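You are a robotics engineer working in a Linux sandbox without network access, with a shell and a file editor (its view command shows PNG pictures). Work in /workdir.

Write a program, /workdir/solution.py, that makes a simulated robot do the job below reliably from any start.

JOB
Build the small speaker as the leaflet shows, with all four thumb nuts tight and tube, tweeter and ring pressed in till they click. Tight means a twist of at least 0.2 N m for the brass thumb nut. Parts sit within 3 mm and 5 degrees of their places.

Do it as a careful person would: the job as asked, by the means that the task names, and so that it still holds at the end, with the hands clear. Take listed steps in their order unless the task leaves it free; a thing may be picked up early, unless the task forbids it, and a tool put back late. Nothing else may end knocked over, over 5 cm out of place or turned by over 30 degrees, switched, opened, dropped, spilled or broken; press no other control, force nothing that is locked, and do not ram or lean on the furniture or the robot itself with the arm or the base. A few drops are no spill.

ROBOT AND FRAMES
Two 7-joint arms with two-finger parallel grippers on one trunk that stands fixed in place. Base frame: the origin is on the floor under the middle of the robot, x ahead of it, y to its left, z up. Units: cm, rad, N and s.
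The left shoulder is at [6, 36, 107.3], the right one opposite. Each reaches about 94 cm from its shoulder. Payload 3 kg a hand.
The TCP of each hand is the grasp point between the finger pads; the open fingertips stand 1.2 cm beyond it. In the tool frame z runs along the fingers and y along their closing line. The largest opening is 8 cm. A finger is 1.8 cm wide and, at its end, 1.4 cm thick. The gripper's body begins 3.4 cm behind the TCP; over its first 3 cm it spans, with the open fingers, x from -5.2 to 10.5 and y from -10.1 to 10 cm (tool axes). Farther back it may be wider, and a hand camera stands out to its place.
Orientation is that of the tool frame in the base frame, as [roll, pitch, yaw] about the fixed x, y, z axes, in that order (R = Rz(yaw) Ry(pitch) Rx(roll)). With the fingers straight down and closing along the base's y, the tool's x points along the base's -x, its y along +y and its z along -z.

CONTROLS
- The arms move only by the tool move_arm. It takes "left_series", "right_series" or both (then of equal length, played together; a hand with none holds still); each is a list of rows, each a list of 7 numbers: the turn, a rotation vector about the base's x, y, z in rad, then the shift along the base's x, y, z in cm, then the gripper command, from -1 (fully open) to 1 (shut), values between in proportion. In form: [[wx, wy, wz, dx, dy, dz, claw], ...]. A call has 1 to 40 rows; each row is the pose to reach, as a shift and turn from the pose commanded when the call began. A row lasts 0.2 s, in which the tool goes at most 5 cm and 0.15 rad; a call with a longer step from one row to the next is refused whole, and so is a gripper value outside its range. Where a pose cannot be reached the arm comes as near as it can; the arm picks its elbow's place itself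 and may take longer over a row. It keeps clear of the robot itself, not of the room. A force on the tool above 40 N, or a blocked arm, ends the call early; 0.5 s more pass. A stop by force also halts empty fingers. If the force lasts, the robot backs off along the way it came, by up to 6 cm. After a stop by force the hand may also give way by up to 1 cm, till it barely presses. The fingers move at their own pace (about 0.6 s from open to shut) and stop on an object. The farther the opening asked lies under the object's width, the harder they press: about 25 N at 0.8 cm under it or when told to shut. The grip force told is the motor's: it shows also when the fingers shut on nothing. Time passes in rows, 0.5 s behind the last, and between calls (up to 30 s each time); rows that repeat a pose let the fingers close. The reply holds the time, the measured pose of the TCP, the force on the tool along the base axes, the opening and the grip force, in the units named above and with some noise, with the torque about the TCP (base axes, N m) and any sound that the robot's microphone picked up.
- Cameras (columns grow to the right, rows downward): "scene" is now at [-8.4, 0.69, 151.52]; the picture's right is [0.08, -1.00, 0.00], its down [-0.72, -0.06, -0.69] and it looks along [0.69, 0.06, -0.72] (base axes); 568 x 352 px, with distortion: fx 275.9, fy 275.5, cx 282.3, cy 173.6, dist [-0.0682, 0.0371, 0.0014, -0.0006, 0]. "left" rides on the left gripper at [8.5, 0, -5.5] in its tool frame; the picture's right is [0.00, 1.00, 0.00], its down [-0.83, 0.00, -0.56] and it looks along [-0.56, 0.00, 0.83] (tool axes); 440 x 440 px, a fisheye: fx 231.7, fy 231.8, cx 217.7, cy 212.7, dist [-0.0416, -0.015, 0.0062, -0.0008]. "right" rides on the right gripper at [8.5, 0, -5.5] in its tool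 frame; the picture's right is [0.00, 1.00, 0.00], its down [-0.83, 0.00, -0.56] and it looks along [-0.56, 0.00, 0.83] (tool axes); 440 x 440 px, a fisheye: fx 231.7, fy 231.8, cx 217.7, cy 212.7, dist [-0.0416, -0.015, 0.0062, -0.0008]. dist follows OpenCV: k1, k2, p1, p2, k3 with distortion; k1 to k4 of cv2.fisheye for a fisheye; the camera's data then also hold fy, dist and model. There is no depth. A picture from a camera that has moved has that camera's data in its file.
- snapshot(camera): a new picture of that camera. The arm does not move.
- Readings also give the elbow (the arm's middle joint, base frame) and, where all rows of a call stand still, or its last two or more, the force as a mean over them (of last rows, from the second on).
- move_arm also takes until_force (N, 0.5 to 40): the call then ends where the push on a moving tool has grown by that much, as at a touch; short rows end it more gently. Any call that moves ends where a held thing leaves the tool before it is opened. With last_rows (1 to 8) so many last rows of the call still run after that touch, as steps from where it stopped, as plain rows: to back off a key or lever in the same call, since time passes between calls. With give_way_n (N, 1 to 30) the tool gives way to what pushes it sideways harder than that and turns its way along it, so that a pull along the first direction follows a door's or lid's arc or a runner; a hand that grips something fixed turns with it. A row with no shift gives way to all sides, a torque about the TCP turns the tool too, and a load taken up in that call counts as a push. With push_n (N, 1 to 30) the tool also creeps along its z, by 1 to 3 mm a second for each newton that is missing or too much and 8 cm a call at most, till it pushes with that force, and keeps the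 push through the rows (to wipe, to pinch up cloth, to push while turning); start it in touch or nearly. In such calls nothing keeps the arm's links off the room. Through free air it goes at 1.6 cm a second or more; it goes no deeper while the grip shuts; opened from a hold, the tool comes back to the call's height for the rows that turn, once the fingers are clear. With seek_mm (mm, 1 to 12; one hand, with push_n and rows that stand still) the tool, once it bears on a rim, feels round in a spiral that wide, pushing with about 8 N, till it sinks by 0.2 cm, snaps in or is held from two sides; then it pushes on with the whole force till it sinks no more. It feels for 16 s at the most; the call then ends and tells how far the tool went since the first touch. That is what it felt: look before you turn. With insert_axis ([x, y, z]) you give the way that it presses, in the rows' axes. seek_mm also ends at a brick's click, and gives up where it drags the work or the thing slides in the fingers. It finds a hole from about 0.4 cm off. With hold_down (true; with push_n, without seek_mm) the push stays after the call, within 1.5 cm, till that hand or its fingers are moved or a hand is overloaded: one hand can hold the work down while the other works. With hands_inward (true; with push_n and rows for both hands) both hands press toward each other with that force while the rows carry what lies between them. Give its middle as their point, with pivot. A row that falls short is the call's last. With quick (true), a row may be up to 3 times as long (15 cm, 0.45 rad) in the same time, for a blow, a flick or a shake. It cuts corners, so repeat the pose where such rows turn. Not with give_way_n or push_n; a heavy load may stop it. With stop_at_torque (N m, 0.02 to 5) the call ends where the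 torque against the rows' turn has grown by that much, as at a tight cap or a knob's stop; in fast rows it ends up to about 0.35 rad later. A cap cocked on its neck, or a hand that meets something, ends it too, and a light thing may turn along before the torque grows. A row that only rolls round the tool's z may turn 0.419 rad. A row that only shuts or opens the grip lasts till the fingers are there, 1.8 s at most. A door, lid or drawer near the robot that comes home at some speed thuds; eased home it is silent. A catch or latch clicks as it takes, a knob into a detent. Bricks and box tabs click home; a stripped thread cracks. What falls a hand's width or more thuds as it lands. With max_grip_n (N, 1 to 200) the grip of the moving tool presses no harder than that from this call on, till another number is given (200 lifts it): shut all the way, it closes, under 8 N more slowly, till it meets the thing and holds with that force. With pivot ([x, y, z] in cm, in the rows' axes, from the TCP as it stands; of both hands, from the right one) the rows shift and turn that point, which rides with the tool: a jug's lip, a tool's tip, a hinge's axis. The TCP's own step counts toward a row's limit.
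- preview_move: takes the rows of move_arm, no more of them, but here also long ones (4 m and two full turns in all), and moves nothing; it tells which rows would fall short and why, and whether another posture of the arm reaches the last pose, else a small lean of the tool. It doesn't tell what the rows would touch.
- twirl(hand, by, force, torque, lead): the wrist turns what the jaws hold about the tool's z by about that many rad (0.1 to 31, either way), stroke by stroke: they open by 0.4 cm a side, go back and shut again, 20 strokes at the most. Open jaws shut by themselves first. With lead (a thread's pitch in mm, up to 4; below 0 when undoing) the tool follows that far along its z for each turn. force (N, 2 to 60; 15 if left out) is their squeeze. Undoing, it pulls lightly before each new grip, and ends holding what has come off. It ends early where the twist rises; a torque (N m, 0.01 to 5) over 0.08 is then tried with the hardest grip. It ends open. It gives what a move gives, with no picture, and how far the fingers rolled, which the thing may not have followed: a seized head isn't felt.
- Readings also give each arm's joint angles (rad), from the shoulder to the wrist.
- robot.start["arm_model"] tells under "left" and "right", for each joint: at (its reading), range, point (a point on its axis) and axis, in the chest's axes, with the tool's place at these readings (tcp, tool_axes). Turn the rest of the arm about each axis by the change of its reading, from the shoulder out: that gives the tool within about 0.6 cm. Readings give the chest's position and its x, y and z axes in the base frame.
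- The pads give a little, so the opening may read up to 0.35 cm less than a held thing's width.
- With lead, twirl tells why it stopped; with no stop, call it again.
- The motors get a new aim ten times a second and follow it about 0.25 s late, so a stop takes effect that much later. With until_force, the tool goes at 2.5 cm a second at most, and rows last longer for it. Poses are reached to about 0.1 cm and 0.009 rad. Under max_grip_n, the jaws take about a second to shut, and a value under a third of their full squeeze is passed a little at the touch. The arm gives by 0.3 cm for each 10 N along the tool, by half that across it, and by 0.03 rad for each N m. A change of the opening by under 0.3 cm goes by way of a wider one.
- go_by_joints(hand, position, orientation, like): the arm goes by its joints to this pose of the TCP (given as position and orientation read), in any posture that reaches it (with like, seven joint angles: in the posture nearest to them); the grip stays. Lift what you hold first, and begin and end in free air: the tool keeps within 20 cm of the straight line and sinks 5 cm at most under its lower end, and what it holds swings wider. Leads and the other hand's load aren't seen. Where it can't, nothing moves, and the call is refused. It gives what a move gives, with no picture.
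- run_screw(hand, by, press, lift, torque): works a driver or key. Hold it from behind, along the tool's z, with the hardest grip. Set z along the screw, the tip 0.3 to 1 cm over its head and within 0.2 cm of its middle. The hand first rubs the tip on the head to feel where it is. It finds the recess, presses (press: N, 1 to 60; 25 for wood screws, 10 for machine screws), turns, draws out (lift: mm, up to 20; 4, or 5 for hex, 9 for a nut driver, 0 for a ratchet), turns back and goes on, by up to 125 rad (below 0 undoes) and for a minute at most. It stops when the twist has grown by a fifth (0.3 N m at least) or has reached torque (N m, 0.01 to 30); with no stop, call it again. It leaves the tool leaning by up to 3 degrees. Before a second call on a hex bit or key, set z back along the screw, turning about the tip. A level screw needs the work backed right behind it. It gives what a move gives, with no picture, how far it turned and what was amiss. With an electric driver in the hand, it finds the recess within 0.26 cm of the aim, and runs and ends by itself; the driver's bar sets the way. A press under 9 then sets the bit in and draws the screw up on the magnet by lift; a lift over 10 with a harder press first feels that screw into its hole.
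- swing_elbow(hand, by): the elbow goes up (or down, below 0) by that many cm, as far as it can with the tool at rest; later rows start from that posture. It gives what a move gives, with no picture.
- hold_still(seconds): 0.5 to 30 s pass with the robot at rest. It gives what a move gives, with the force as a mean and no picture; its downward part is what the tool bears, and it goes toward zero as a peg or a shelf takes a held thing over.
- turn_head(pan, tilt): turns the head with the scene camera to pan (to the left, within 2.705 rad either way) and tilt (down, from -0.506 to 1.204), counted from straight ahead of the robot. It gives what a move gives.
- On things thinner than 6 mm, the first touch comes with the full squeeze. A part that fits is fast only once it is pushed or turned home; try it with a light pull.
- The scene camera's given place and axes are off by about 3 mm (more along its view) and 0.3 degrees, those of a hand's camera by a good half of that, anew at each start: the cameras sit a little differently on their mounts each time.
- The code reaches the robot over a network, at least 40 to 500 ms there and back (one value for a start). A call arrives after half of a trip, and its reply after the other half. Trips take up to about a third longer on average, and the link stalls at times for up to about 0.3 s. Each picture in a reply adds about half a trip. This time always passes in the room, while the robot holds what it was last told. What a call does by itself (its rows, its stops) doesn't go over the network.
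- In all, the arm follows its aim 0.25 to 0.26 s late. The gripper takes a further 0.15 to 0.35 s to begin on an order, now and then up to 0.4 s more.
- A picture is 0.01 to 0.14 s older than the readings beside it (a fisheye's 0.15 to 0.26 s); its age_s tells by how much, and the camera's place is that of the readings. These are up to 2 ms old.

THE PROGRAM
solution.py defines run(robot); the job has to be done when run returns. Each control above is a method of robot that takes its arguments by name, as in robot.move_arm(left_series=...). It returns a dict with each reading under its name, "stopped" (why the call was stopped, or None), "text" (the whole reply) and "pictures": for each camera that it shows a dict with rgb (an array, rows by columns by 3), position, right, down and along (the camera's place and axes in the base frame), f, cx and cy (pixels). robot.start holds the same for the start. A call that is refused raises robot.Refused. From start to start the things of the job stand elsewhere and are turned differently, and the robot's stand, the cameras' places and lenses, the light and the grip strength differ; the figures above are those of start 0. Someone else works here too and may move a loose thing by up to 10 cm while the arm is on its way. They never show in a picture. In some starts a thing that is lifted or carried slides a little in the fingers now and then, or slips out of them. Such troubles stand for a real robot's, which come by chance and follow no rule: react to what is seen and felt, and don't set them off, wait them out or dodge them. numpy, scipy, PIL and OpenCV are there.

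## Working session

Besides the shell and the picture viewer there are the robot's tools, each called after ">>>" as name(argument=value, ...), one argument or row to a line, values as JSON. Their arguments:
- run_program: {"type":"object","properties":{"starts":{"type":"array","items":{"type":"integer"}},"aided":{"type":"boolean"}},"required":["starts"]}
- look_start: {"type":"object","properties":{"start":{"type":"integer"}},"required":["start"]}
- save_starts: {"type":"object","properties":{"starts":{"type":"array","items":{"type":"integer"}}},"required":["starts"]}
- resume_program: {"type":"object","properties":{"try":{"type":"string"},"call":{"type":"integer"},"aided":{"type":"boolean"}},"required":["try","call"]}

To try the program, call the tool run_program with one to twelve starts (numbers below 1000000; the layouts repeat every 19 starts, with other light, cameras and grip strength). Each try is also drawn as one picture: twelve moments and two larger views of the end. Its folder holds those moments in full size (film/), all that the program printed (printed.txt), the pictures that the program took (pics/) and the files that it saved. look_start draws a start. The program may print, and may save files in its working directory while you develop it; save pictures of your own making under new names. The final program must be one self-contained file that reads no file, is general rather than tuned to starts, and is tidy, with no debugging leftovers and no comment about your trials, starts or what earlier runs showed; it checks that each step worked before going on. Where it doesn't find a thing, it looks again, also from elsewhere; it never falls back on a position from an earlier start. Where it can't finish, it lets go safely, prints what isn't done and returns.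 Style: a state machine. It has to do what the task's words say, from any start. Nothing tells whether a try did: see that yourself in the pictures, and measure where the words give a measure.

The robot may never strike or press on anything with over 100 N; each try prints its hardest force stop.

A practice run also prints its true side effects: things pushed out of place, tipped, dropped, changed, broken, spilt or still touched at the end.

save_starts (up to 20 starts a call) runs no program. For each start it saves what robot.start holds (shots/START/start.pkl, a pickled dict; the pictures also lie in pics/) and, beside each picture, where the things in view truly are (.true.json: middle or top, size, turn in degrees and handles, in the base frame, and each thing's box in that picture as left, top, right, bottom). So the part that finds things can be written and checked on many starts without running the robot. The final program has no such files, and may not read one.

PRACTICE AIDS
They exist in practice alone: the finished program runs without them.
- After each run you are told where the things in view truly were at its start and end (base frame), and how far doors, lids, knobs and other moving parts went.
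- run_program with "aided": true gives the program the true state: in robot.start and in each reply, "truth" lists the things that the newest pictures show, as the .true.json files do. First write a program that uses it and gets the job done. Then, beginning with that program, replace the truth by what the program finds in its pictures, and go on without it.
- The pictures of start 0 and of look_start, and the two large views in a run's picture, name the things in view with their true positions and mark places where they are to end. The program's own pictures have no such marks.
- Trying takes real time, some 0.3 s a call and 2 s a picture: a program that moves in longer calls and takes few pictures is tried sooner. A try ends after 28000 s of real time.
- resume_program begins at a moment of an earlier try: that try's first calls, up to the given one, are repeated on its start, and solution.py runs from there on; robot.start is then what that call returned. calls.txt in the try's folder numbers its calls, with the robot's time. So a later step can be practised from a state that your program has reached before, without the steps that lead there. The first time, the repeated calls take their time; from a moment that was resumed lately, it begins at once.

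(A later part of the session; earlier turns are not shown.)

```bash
            lean = norm(arm.lean_and_yaw(self.goal)[0])
            if kind.solid in (BOARD, NUT) and (lean > 0.05 or abs(arm.held.p[0]) > 0.4) or lean > 0.25:
                return self.set_down
            if norm(flat(self.goal.p - arm.pose.p)) < 0.7 and arm.pose.angle_to(self.goal) < 0.06:
                arm.move(self.goal.shifted(above - UP * 0.4), pace=0.5)
                return {PAD: self.lay_in, NUT: self.start_nut}.get(kind.solid, self.insert)
        raise Trouble("the part could not be lined up")

    def lower(self, goal, slack):
        """Lower the load by feel till it is within the slack of the goal, or clicks; True if it got there."""
        arm = self.arm
        sought = False
        for _ in range(6):
            before = arm.pose.p[2]
            arm.feel(goal.shifted(-UP * slack), pace=0.5 if before > goal.p[2] + 4.5 else 0.3)
            if arm.pose.p[2] < goal.p[2] + slack or self.readings["clicks"] > 0:
                return True
            if before - arm.pose.p[2] < 0.1:
                if sought:
                    return False
                arm.move(arm.pose, rest=1, push_n=5, seek_mm=3)
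                goal, sought = Pose(arm.pose.p, goal.R).at_height(goal.p[2]), True
        return False

    def lay_in(self):
        """The end wall leaves the fingers no room near the floor, so a pad is let go as low as they get."""
        goal = self.goal.shifted(UP * 3.1)
        self.arm.feel(goal)
        if self.arm.pose.p[2] > goal.p[2] + 0.6:
            raise Trouble("the pad caught on something")
        self.let_go(0.4)
        return self.check

    def insert(self):
        solid = self.step.kind.solid
        if not (self.lower(self.goal.shifted(UP * 0.6), 0.15) if solid is RING else self.lower(self.goal, 0.4)):
            raise Trouble("the part does not go down into its place")
        self.let_go(0.8)
        return self.press if solid in CLICKING else self.check

    def touch_home(self, step, force):
        """Press a clicking part with the fingertips; a tweeter under its ring is held by the flange instead."""
        arm, kind = self.arm, step.kind
        covered = kind.solid is TWEETER and self.step.kind.solid is RING
        top, arm.opening = {TUBE: (4.47, 2.2), TWEETER: (2.45, 3.0), RING: (1.28, 3.2)}[kind.solid]
        if covered:
            top, arm.opening = 1.85, 5.6
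        goal = tool_pose(self.bench.cabinet(step.place.p + UP * (top + 1.2)), self.bench.cabinet.yaw)
        self.travel(goal.shifted(UP * 3.6))
        if covered:
            arm.feel(goal)
            arm.grip(0, max_grip_n=10)
            if self.readings["clicks"] < 1:
                arm.feel(goal.shifted(-UP * 0.4), pace=0.1, force=force)
            arm.grip(5.6, max_grip_n=200)
        else:
            arm.feel(goal.shifted(UP * 0.8))
            arm.feel(goal.shifted(-UP * (0.3 + 0.05 * force)), pace=0.15, force=force)
        arm.move(arm.pose.shifted(UP * 3.5), pace=1)

    def press(self):
        """Press the part in till it clicks; if a catch pops open meanwhile, press the parts before it again too."""
        steps = [step for step in self.bench.steps[::-1] if step.kind.solid in CLICKING and (step.done or step is self.step)]
        self.arm.move(self.arm.pose.shifted(UP * 2.5), pace=1)
        for force, step in itertools.product((4, 7, 12), steps):
            if self.readings["clicks"] > 0:
                break
            self.touch_home(step, force)
        if self.readings["clicks"] < 1:
            raise Trouble("no click was heard")
        return self.check

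    def start_nut(self):
        """Set the nut on its stud, turn it into the thread under a light push, and try it with a pull."""
        arm = self.arm
        if not self.lower(self.goal.shifted(UP * (STUD_TOP - 0.35 - self.step.place.p[2])), 0.25):
            raise Trouble("the nut does not find its stud")
        axis = Pose(arm.pose(arm.held.p))
        arm.move(*[axis @ standing([0, 0, 0], -a) @ axis.inverse() @ arm.pose for a in np.linspace(0, 2 * ROLL, 20)[1:]], push_n=4)
        self.goal = Pose(arm.pose(arm.held.p * [1, 1, 0]), arm.pose.R)
        if not arm.feel(arm.pose.shifted(UP * 0.9), pace=0.1, force=8) or arm.pose.p[2] > self.goal.p[2] + 0.25:
            raise Trouble("the nut did not catch its thread")
        self.let_go(0.9)
        arm.move(self.goal)
        return self.spin_nut

    def spin_nut(self):
        """Run the nut down in long strokes, with a grip so light that it slips before the thread is strained."""
        arm = self.arm
        sink = -UP * THREAD_PITCH * ROLL / math.pi
        for _ in range(7):
            arm.opening = self.step.kind.width + 0.9
            arm.play([arm.row(), arm.row(shift=sink), *arm.roll_rows(-2 * ROLL, sink)])
            arm.opening = 0
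            if arm.play([arm.row(), *arm.roll_rows(2 * ROLL)], max_grip_n=8, stop_at_torque=0.12)["stopped"]:
                break
        arm.grip(self.step.kind.width + 0.9, max_grip_n=200)
        self.part.pose = self.place
        return self.tighten

    def tighten(self):
        arm = self.arm
        goal = seat(arm, self.step.kind, self.place, self.step.kind.grip.inverse())
        arm.opening = self.step.kind.width + 0.9
        if norm(arm.pose.p - goal.p) > 1.2:
            self.travel(goal)
        else:
            arm.play(arm.roll_rows(-max(0.1, arm.middle_yaw(goal.p) + 1 - arm.lean_and_yaw(arm.pose)[1])))
        for _ in range(4):
            stopped = str(arm.call("twirl", hand=arm.side, by=16, force=15, torque=TIGHT, lead=10 * THREAD_PITCH)["stopped"])
            arm.opening = arm.gap
            if "torque asked" in stopped:
                return self.check
            if "nothing" in stopped:
                break
        raise Trouble("the nut did not come tight")

    def check(self):
        """See that the part sits in its place."""
        bench, part, arm = self.bench, self.part, self.arm
        solid = part.kind.solid
        top = self.place(UP * solid.high[2])
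        yaw = arm.lean_and_yaw(arm.pose)[1]
        arm.move(arm.pose.at_height(max(arm.pose.p[2] + 1, top[2] + 2.5, bench.cabinet.p[2] + RIM + 1.5)), pace=1.5)
        views = [self.look_from(vantage(arm, top, (yaw, 0), bench.terrain(), (3, 0, 8)))]
        self.sight_cabinet(views)
        others = bench.bodies(part)
        seen = Sighting(solid, fit(solid, self.place, views, others, ON_GROUND), views, others)
        if not seen.good or self.step.misfit(bench.cabinet, seen.pose) > 1:
            views += self.look_at(top, (5, 0, 9), (0.9,))
            self.sight_cabinet(views)
            part.pose = self.place
            if not self.sight_part(views) or self.step.misfit(bench.cabinet, part.pose) > 1:
                raise Trouble("the part does not sit in its place")
        self.step.done = True
        bench.parts.remove(part)
        self.begin_step()
        return self.choose

    # ---- states: trouble and the end

    def recover(self):
        """Get clear; then try again with the load, or begin the step anew."""
        arm = self.arm
        if not self.step:
            return self.find_bench
        if not arm.load and arm.opening < 1:
            arm.grip(arm.gap + 0.8, max_grip_n=200)
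        arm.move(arm.pose.shifted(UP * 3), pace=1)
        self.tries += 1
        if arm.load:
            return self.carry if self.grasp.direct and self.tries < 3 else self.set_down
        return self.choose

    def finish(self):
        if self.arm.load:
            self.set_down()
        if self.bench.mat:
            self.let_go(0.5)
            self.park()


def run(robot):
    Job(robot).run()
E
python - <<'E'
from ed import *
sub('''

def leaflet():''','''
    def misfit(self, cabinet, pose):
        """How far a part at this pose is from its place: 1 at 3 mm or at 5 degrees."""
        off = (cabinet @ self.place).inverse() @ pose
        middle = self.kind.solid.middle
        angle = max(off.tilt, 0 if self.kind.round else abs(wrap(off.yaw, self.kind.period)))
        return max(norm(off(middle) - middle) / 0.3, angle / math.radians(5))


def leaflet():''')
sub('''ON_GROUND = stiff''','''TABLE = np.array([24.0, 49.0])  # how far from the mat's middle parts are looked for
ON_GROUND = stiff''')
E
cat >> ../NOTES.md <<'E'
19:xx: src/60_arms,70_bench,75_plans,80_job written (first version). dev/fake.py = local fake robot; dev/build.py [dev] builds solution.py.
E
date
```

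```text
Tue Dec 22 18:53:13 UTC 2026
```

```bash
cd /workdir; ls dev dev/src; wc -l dev/src/*
```

```text
dev:
a.py
b.py
cal.pkl
cal.py
cam.py
collect.py
data.py
ed.py
fp.pkl
lib.py
mk.sh
mont.py
parts.py
src
t.py
t_close.py
t_dbg.py
t_far.py
t_survey.py
tab.py
x1.py
x2.py
x3.py
x4.py
x5.py
x6.py
x7.py
x8.py
x_base.py
xlib.py

dev/src:
10_geometry.py
20_solids.py
30_views.py
40_fit.py
50_search.py
60_arms.py
70_bench.py
75_plans.py
80_job.py
   99 dev/src/10_geometry.py
  184 dev/src/20_solids.py
  169 dev/src/30_views.py
  143 dev/src/40_fit.py
  163 dev/src/50_search.py
  134 dev/src/60_arms.py
  203 dev/src/70_bench.py
  198 dev/src/75_plans.py
  501 dev/src/80_job.py
 1794 total
```

```bash
cd /workdir; cat dev/src/10_geometry.py dev/src/20_solids.py dev/src/30_views.py
```

```text
import itertools
import math

import cv2
import numpy as np

cv2.setNumThreads(1)

# ---------------------------------------------------------------- geometry

EX, EY, UP = np.eye(3)
DOWN = np.diag([-1.0, 1.0, -1.0])
QUARTER = math.pi / 2


def turn(vector):
    return cv2.Rodrigues(np.asarray(vector, float))[0]


def turn_of(matrix):
    return cv2.Rodrigues(np.ascontiguousarray(matrix))[0].ravel()


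def norm(v):
    return float(np.linalg.norm(v))


def unit(v):
    return v / (np.linalg.norm(v, axis=-1, keepdims=True) + 1e-12)


def flat(v):
    return np.array([v[0], v[1], 0.0])


def wrap(angle, period=2 * math.pi):
    return (angle + period / 2) % period - period / 2


def swing(a, b):
    """The shortest rotation vector that takes direction a to direction b."""
    axis = np.cross(a, b)
    return unit(axis) * math.atan2(norm(axis), a @ b)


class Pose:
    """A rigid placement: position p (cm) and rotation matrix R."""

    def __init__(self, p=(0, 0, 0), R=None):
        self.p = np.array(p, float)
        self.R = np.eye(3) if R is None else R

    def __matmul__(self, other):
        return Pose(self.p + self.R @ other.p, self.R @ other.R)

    def __call__(self, points):
        return np.asarray(points, float) @ self.R.T + self.p

    def local(self, points):
        return (np.asarray(points, float) - self.p) @ self.R

    def inverse(self):
        return Pose(-self.p @ self.R, self.R.T)

    def shifted(self, by):
        return Pose(self.p + by, self.R)

    def turned(self, by):
        return Pose(self.p, turn(by) @ self.R)

    def at_height(self, z):
        return Pose([self.p[0], self.p[1], z], self.R)

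    def levelled(self):
        return self.turned(swing(self.axis, UP))

    def angle_to(self, other):
        return math.acos(min(1.0, max(-1.0, (np.sum(self.R * other.R) - 1) / 2)))

    def toward(self, other, share):
        return Pose(self.p + (other.p - self.p) * share, turn(turn_of(other.R @ self.R.T) * share) @ self.R)

    @property
    def axis(self):
        return self.R[:, 2]

    @property
    def yaw(self):
        return math.atan2(self.R[1, 0], self.R[0, 0])

    @property
    def tilt(self):
        return math.acos(min(1.0, max(-1.0, self.R[2, 2])))


def standing(p, yaw=0.0):
    return Pose(p, turn(UP * yaw))


# ---------------------------------------------------------------- shapes of the things

(AIR, WOOD, STEEL, WHITE, BLACK, BLUE, RED, TEAL, BRASS, ORANGE, GREY, OCHRE, YELLOW, COPPER,
 FELT, PINE) = range(16)


def block(stuff, half_x, half_y, z0, z1, x=0.0, y=0.0):
    return 0, stuff, x, y, z0, z1, half_x, half_y


def cone(stuff, r0, r1, z0, z1, x=0.0, y=0.0):
    return 1, stuff, x, y, z0, z1, r0, r1


def curve(stuff, r0, r1, z0, z1):
    """A cone that stands for a rounded surface: its rims are no edges."""
    return 2, stuff, 0.0, 0.0, z0, z1, r0, r1


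def rod(stuff, r, z0, z1, x=0.0, y=0.0):
    return cone(stuff, r, r, z0, z1, x, y)


class Solid:
    """A body of upright blocks and cones. Later shapes override earlier ones; AIR cuts away."""

    def __init__(self, *shapes, step=0.25):
        self.shapes = shapes
        self.step = step
        kind, stuff, self.x, self.y, self.z0, self.z1, self.a, self.b = np.array(shapes, float).T
        self.round = kind > 0
        self.stuff = np.append(AIR, stuff).astype(int)
        self.slope = (self.b - self.a) / (self.z1 - self.z0)
        full = stuff != AIR
        wide = np.maximum(self.a, self.b)
        half = np.c_[np.where(self.round, wide, self.a), np.where(self.round, wide, self.b)]
        self.low = np.c_[np.c_[self.x, self.y] - half, self.z0][full].min(0)
        self.high = np.c_[np.c_[self.x, self.y] + half, self.z1][full].max(0)
        self.middle = (self.low + self.high) / 2
        self.radius = norm(self.high - self.middle)
        self._creases = None

    def shape_at(self, points):
        """Number (from 1) of the last shape that holds each point."""
        x, y, z = (points[..., i, None] for i in range(3))
        x, y = x - self.x, y - self.y
        inside = np.where(self.round, np.hypot(x, y) < self.a + self.slope * (z - self.z0),
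                          (abs(x) < self.a) & (abs(y) < self.b)) & (z >= self.z0) & (z < self.z1)
        return (inside * np.arange(1, len(self.x) + 1, dtype=np.uint8)).max(-1)

    def stuff_at(self, points):
        return self.stuff[self.shape_at(points)]

    def cast(self, eye, rays):
        """Depth and stuff of the first hit of each ray (inf and AIR for a miss)."""
        dx, dy, dz = (np.where(abs(c) < 1e-9, 1e-9, c)[:, None] for c in rays.T)
        ox, oy = eye[0] - self.x, eye[1] - self.y

        def slab(low, high, d):
            return np.minimum(low / d, high / d), np.maximum(low / d, high / d)

        x0, x1 = slab(-self.a - ox, self.a - ox, dx)
        y0, y1 = slab(-self.b - oy, self.b - oy, dy)
        z0, z1 = slab(self.z0 - eye[2], self.z1 - eye[2], dz)
        r, dr = self.a + self.slope * (eye[2] - self.z0), self.slope * dz
        qa = dx * dx + dy * dy - dr * dr
        qb = ox * dx + oy * dy - r * dr
        root = np.sqrt(np.maximum(qb * qb - qa * (ox * ox + oy * oy - r * r), 0))
        c0, c1 = slab(-qb - root, -qb + root, qa)
        c0, c1 = (np.where(qa > 0, c0, np.where(dr > 0, c1, -1e9)),
                  np.where(qa > 0, c1, np.where(dr > 0, 1e9, c0)))
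        enter = np.maximum(z0, np.where(self.round, c0, np.maximum(x0, y0)))
        leave = np.minimum(z1, np.where(self.round, c1, np.minimum(x1, y1)))
        marks = np.c_[enter, leave].astype(np.float32) + 1e-3
        found = np.zeros(marks.shape, np.uint8)
        for k, stuff in enumerate(self.stuff[1:]):
            found[(marks > enter[:, k, None]) & (marks < leave[:, k, None])] = stuff
        marks[(found == AIR) | (marks < 0)] = np.inf
        first = (np.arange(len(rays)), marks.argmin(1))
        return marks[first], np.where(np.isfinite(marks[first]), found[first], AIR)

    def _spaced(self, length, least=2):
        n = max(least, round(length / self.step))
        return (np.arange(n) + 0.5) / n

    @property
    def creases(self):
        """Points on the sharp edges, with their tangents and the directions toward the air."""
        if self._creases is None:
            points, tangents = [], []
            for kind, _, x, y, z0, z1, a, b in self.shapes:
                if kind:
                    for r, z in ((a, z0), (b, z1)) if kind == 1 else ():
                        t = self._spaced(2 * math.pi * r, 12) * 2 * math.pi
                        points.append(np.c_[x + r * np.cos(t), y + r * np.sin(t), z + 0 * t])
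                        tangents.append(np.c_[-np.sin(t), np.cos(t), 0 * t])
                    continue
                half = np.array([a, b, (z1 - z0) / 2])
                for k, s, t in itertools.product(range(3), (-1, 1), (-1, 1)):
                    run = self._spaced(2 * half[k]) * 2 - 1
                    points.append(np.roll(np.c_[run, s + 0 * run, t + 0 * run], k, 1) * half + [x, y, (z0 + z1) / 2])
                    tangents.append(np.tile(np.eye(3)[k], (len(run), 1)))
            points, tangents = np.vstack(points), np.vstack(tangents)
            once = np.unique(points.round(3), axis=0, return_index=True)[1]
            points, tangents = points[once], tangents[once]
            u = unit(np.cross(tangents, np.where(abs(tangents[:, 2:]) > 0.5, EX, UP)))
            t = (np.arange(24)[:, None, None] + 0.5) * math.pi / 12
            around = np.cos(t) * u + np.sin(t) * np.cross(tangents, u)
            stuff = self.stuff_at(points + 0.01 * around)
            air = stuff == AIR
            mixed = stuff.max(0) != np.where(air, 99, stuff).min(0)
            sharp = (air.sum(0) > 0) & (air.sum(0) < 24) & (mixed | (abs(air.sum(0) - 12) > 2))
            self._creases = points[sharp], tangents[sharp], unit((around * air[..., None]).sum(0))[sharp]
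        return self._creases

    def outlines(self, eye):
        """As creases, with the lines added where the cones' sides turn away from the eye."""
        parts = [self.creases]
        for (kind, stuff, x, y, z0, z1, a, b), slope in zip(self.shapes, self.slope):
            share = (a + slope * (eye[2] - z0)) / (math.hypot(eye[0] - x, eye[1] - y) + 1e-9)
            if not kind or stuff == AIR or abs(share) >= 1:
                continue
            run = self._spaced(z1 - z0, 1)[:, None]
            for side in (-1, 1):
                t = math.atan2(eye[1] - y, eye[0] - x) + side * math.acos(share)
                out = np.array([math.cos(t), math.sin(t), 0])
                line = (b - a) * out + (z1 - z0) * UP
                parts.append(([x, y, z0] + a * out + run * line, 0 * run + line / norm(line), 0 * run + out))
        return [np.vstack(column) for column in zip(*parts)]


STUD_X, BAY_Y, PEG_Y = 4.1, 8.5, 2.4
TUBE_X, TWEETER_X = -2.9, 2.37
FLOOR, RIM, STUD_TOP = 1.2, 8.0, 11.0
STUDS = [(x * STUD_X, y * BAY_Y) for y in (1, -1) for x in (1, -1)]

CABINET = Solid(
    block(WOOD, 6.25, 14, 0, RIM), block(AIR, 5.05, 12.8, FLOOR, RIM),
    *[block(WOOD, 0.875, 1.0, FLOOR, RIM, math.copysign(4.175, x), y) for x, y in STUDS],
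    *[rod(STEEL, 0.3, RIM, STUD_TOP, x, y) for x, y in STUDS],
    *[rod(BLACK, 0.5, FLOOR, 1.6, 0, y) for y in (PEG_Y, -PEG_Y)],
    *[rod(STEEL, 0.2, 1.6, 2.3, 0, y) for y in (PEG_Y, -PEG_Y)], step=0.6)
MAT = Solid(
    block(FELT, 17.6, 38.0, -0.8, 0), *[block(WOOD, 5.65, 0.5, 0, 0.7, -10.2, y) for y in (4.2, -4.2)],
    *[block(WOOD, 0.35, 2.0, 0, 0.7, x, y) for x in (5.15, 11.45) for y in (32.5, -32.5)], step=1.2)
BAFFLE = Solid(
    block(WHITE, 6.25, 14, 0, 0.9), rod(AIR, 1.52, 0, 0.9, TWEETER_X), rod(AIR, 1.33, 0, 0.9, TUBE_X),
    *[rod(AIR, 2.37, 0, 0.9, 0, y) for y in (BAY_Y, -BAY_Y)],
    *[rod(AIR, 0.35, 0, 0.9, x, y) for x, y in STUDS], step=0.4)
BOARD = Solid(
    block(OCHRE, 2.9, 3.0, 0, 0.14), *[rod(AIR, 0.24, 0, 0.14, 0, y) for y in (PEG_Y, -PEG_Y)],
    *[block(YELLOW, 0.45, 1.25, 0.14, 0.96, x) for x in (2.2, -2.2)],
    rod(BLACK, 1.3, 0.14, 0.3), rod(COPPER, 1.2, 0.3, 1.7), rod(BLACK, 1.3, 1.7, 1.83))
PAD = Solid(block(BLUE, 2.85, 2.35, 0, 2.42), step=0.3)
GASKET = Solid(
    block(RED, 5.2, 2.89, 0, 0.25), rod(AIR, 2.39, 0, 0.25), *[rod(AIR, 0.36, 0, 0.25, x) for x in (STUD_X, -STUD_X)],
    step=0.3)
WOOFER = Solid(
    rod(STEEL, 2.0, 0, 1.8), curve(BLACK, 1.7, 2.25, 1.8, 3.4), block(BLACK, 5.2, 2.9, 3.4, 4.2),
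    curve(BLACK, 2.55, 2.3, 4.2, 4.42), curve(TEAL, 0.8, 2.08, 3.0, 4.2), cone(AIR, 0.7, 2.03, 3.15, 4.2),
    curve(AIR, 2.03, 2.25, 4.2, 4.42), curve(BLACK, 0.7, 0.3, 3.15, 3.5),
    *[rod(AIR, 0.36, 3.4, 4.2, x) for x in (STUD_X, -STUD_X)], step=0.3)
NUT = Solid(rod(BRASS, 0.75, 0, 0.35), rod(BRASS, 1.2, 0.35, 1.38), rod(AIR, 0.3, 0, 1.38), step=0.15)
TUBE = Solid(
    rod(GREY, 1.27, 0, 3.6), rod(GREY, 1.79, 3.6, 4.47), rod(AIR, 1.02, 0, 3.8), curve(AIR, 1.02, 1.5, 3.8, 4.47),
    step=0.2)
TWEETER = Solid(
    rod(STEEL, 1.45, 0, 1.6), rod(BLACK, 2.3, 1.6, 2.45), rod(BLACK, 1.22, 2.45, 3.15),
    cone(STEEL, 1.03, 0.99, 3.15, 3.21), curve(STEEL, 0.99, 0.7, 3.21, 3.52), curve(STEEL, 0.7, 0.1, 3.52, 3.7),
    step=0.2)
RING = Solid(rod(ORANGE, 2.24, 0, 1.28), rod(AIR, 1.32, 0, 0.65), curve(AIR, 1.32, 2.15, 0.65, 1.28), step=0.2)


def hand_blocks(gap):
    """The hand at this opening as blocks in the tool frame: fingers first, then body, camera and wrist."""
    finger = [(0.9, 0.0, 1.4, -0.7, 1.2), (1.0, 0.7, 1.95, -1.5, -0.7), (1.05, 1.2, 2.5, -2.3, -1.5),
              (1.05, 0.8, 2.6, -3.4, -2.3)]
    return [block(BLACK, hx, (y1 - y0) / 2, z0, z1, 0, side * (gap + y0 + y1) / 2)
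            for hx, y0, y1, z0, z1 in finger for side in (1, -1)] + [
        block(WHITE, 1.7, 10.1, -4.0, -3.4), block(WHITE, 2.7, 10.2, -10.0, -3.9),
        block(BLACK, 1.4, 1.8, -8.3, -4.5, -3.8), block(BLACK, 1.7, 1.5, -8.6, -4.9, 9.3),
        block(BLACK, 2.7, 0.8, -10.0, -7.0, 5.3), block(WHITE, 5.0, 5.0, -24.0, -10.0)]


# ---------------------------------------------------------------- pictures

CAMERA_PITCH = math.atan2(8.5, 12.5)
CAMERA_MOUNT = Pose([8.5, 0, -5.5], turn(-EY * CAMERA_PITCH) @ turn(UP * math.pi / 2))

VIVID = (BLUE, RED, TEAL, BRASS, ORANGE, OCHRE, YELLOW)
# Mean and spread of each stuff's tones (see View.raw_tones).
TONES = {
    WOOD: ((4.6, 0.195, 0.355), (0.45, 0.03, 0.045)), STEEL: ((4.85, 0.01, 0.03), (0.35, 0.035, 0.06)),
    WHITE: ((5.2, 0.02, 0.06), (0.22, 0.02, 0.025)), BLACK: ((3.78, 0.0, 0.0), (0.19, 0.035, 0.04)),
    BLUE: ((4.25, -0.18, -0.15), (0.3, 0.035, 0.035)), RED: ((4.52, 0.77, 0.25), (0.25, 0.07, 0.045)),
    TEAL: ((4.34, -0.27, -0.04), (0.28, 0.045, 0.03)), BRASS: ((4.66, 0.255, 0.95), (0.35, 0.045, 0.17)),
    ORANGE: ((4.8, 0.44, 0.85), (0.28, 0.05, 0.2)), GREY: ((4.2, -0.01, 0.0), (0.42, 0.03, 0.045)),
    OCHRE: ((4.55, 0.24, 0.65), (0.3, 0.03, 0.09)), YELLOW: ((4.85, 0.19, 1.08), (0.28, 0.03, 0.17)),
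    COPPER: ((4.1, 0.66, 0.95), (0.25, 0.12, 0.25)), FELT: ((4.38, -0.015, -0.01), (0.22, 0.022, 0.022)),
    PINE: ((4.8, 0.145, 0.315), (0.28, 0.025, 0.035)),
}


def sample(image, pixels, smooth=cv2.INTER_LINEAR):
    """The image's values at an array of (column, row) places."""
    places = pixels.reshape(-1, 2).astype(np.float32)
    padded = np.resize(places, (len(places) // 1024 + 1, 1024, 2)) if len(places) else np.zeros((1, 1, 2), np.float32)
    values = cv2.remap(image, padded, None, smooth)
    return values.reshape(-1, *image.shape[2:])[:len(places)].reshape(*pixels.shape[:-1], *image.shape[2:])


def look_up(layers, layer, pixels):
    rows, columns = layers.shape[1:]
    places = (pixels + 0.5).astype(np.int32)
    return layers[layer, places[..., 1].clip(0, rows - 1), places[..., 0].clip(0, columns - 1)]


class Camera:
    """What has been learnt of one camera: how it sits on its mount, and its colour cast."""

    def __init__(self):
        self.seat = Pose()
        self.white = np.zeros(3)
        self.masks = {}


class View:
    """One picture with its geometry."""

    def __init__(self, picture, camera, gap=None):
        self.camera = camera
        self.rgb = np.asarray(picture["rgb"], np.uint8)
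        u, _, vt = np.linalg.svd(np.array([picture["right"], picture["down"], picture["along"]], float).T)
        self.told = Pose(picture["position"], u @ vt)
        self.tool = self.told @ CAMERA_MOUNT.inverse()
        self.focus = np.array([picture["f"], picture.get("fy", picture["f"])], float)
        self.centre = np.array([picture["cx"], picture["cy"]], float)
        self.k = np.append(np.array(picture.get("dist", []), float), np.zeros(5))
        self.fisheye = picture.get("model") == "fisheye"
        self.free = self._free_pixels(gap)
        self._slopes = None
        self._odds = None
        self._gaps = None

    @property
    def pose(self):
        return self.told @ self.camera.seat

    def _distort(self, q):
        k = self.k
        if self.fisheye:
            r = np.hypot(q[..., 0], q[..., 1]) + 1e-12
            t = np.minimum(np.arctan2(r, q[..., 2]), 1.5)
            s = t * t
            return q[..., :2] * (t * (1 + s * (k[0] + s * (k[1] + s * (k[2] + s * k[3])))) / r)[..., None]
        x, y = (np.clip(q[..., i] / np.maximum(q[..., 2], 1e-3), -2, 2) for i in (0, 1))
        s = x * x + y * y
        g = 1 + s * (k[0] + s * (k[1] + s * k[4]))
        return np.stack([x * g + 2 * k[2] * x * y + k[3] * (s + 2 * x * x),
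                         y * g + k[2] * (s + 2 * y * y) + 2 * k[3] * x * y], -1)

    def project(self, points):
        return self._distort(self.pose.local(points)) * self.focus + self.centre

    def _own_rays(self, pixels):
        goal = (np.asarray(pixels, float) - self.centre) / self.focus
        m = goal.copy()
        for _ in range(7):
            t = np.linalg.norm(m, axis=-1, keepdims=True) + 1e-12
            q = np.concatenate([m * np.sin(t) / t, np.cos(t)] if self.fisheye else [m, 1 + 0 * t], -1)
            m += goal - self._distort(q)
        return unit(q)

    def rays(self, pixels):
        return self._own_rays(pixels) @ self.pose.R.T

    def _free_pixels(self, gap):
        """1 where the picture shows the room, 0 on the robot's own hand and outside the lens."""
        key = None if gap is None else round(gap * 5)
        if key not in self.camera.masks:
            rows, columns = self.rgb.shape[:2]
            free = np.zeros((rows, columns), np.uint8)
            free[3:-3, 3:-3] = 1
            if gap is not None:
                pixels = np.stack(np.meshgrid(np.arange(0.5, columns, 2), np.arange(0.5, rows, 2)), -1)
                rays = self._own_rays(pixels).reshape(-1, 3)
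                depth, _ = Solid(*hand_blocks(gap)[:10]).cast(CAMERA_MOUNT.p, rays @ CAMERA_MOUNT.R.T)
                clear = (np.isinf(depth) & (rays[:, 2] > 0.5)).reshape(pixels.shape[:2]).astype(np.uint8)
                free &= cv2.erode(cv2.resize(clear, (columns, rows)), np.ones((11, 11), np.uint8))
            self.camera.masks[key] = free
        return self.camera.masks[key]

    def shows(self, points, others=()):
        """Which of the points are in the picture and not hidden by the other (solid, pose) pairs."""
        seen = sample(self.free, self.project(points), cv2.INTER_NEAREST) > 0
        eye = self.pose.p
        far = np.linalg.norm(points - eye, axis=1)
        rays = (points - eye) / far[:, None]
        for solid, pose in others:
            middle = pose(solid.middle) - eye
            along = np.clip(rays @ middle, 0, far)
            near = seen & (np.linalg.norm(rays * along[:, None] - middle, axis=1) < solid.radius)
            if near.any():
                seen[near] = solid.cast(pose.local(eye), rays[near] @ pose.R)[0] > far[near] - 0.3
        return seen

    @property
    def slopes(self):
        """Gradients of linear light along the columns and the rows, and the light itself."""
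        if self._slopes is None:
            light = cv2.GaussianBlur((self.rgb.astype(np.float32) / 255) ** 2.2, (0, 0), 0.6)
            light = cv2.transform(light, np.array([[0.35, 0.5, 0.15], [1, -1, 0], [0.5, 0.5, -1]]))
            self._slopes = [cv2.Scharr(light, cv2.CV_32F, *order, scale=1 / 32) for order in ((1, 0), (0, 1))]
            self._slopes.append(light[..., 0] + 0.01)
        return self._slopes

    def raw_tones(self):
        """Log brightness, red over green, and green over blue."""
        r, g, b = cv2.split(np.log(cv2.GaussianBlur(self.rgb.astype(np.float32), (0, 0), 0.7) + 12))
        return cv2.merge([(r + g) / 2, r - g, g - b])

    @property
    def odds(self):
        """For each stuff and pixel, how far the colour speaks for it against the background: -100 to 100."""
        if self._odds is None:
            tones = cv2.split(self.raw_tones() - self.camera.white.astype(np.float32))

            def likeness(stuff):
                mean, spread = TONES[stuff]
                return -3 * np.log1p(sum(((t - m) / s) ** 2 for t, m, s in zip(tones, mean, spread)) / 5)

            rest = np.maximum.reduce([likeness(stuff) for stuff in (FELT, PINE, WOOD, WHITE)])
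            self._odds = np.zeros((len(TONES) + 1, *self.free.shape), np.int8)
            for stuff in TONES:
                self._odds[stuff] = np.clip(likeness(stuff) - np.maximum(rest, -4.5) + 0.5, -2, 2) * 50 * self.free
        return self._odds

    @property
    def gaps(self):
        """For each of eight directions and each pixel, the distance to the nearest such edge, in quarter pixels."""
        if self._gaps is None:
            gx, gy, light = self.slopes
            gain = (3000 / light ** 0.75)[..., None]
            edges = cv2.Canny((gx * gain).astype(np.int16), (gy * gain).astype(np.int16), 55, 90, L2gradient=True) > 0
            doubled = np.arctan2(2 * (gx * gy).sum(2), (gx * gx - gy * gy).sum(2))
            self._gaps = np.zeros((8, *edges.shape), np.uint8)
            for k in range(8):
                chosen = edges & (np.cos(doubled - k * math.pi / 4) > 0.72)
                far = cv2.distanceTransform((~chosen).astype(np.uint8), cv2.DIST_L2, 3)
                self._gaps[k] = np.where(self.free, np.minimum(far * 4, 254), 255)
        return self._gaps
```

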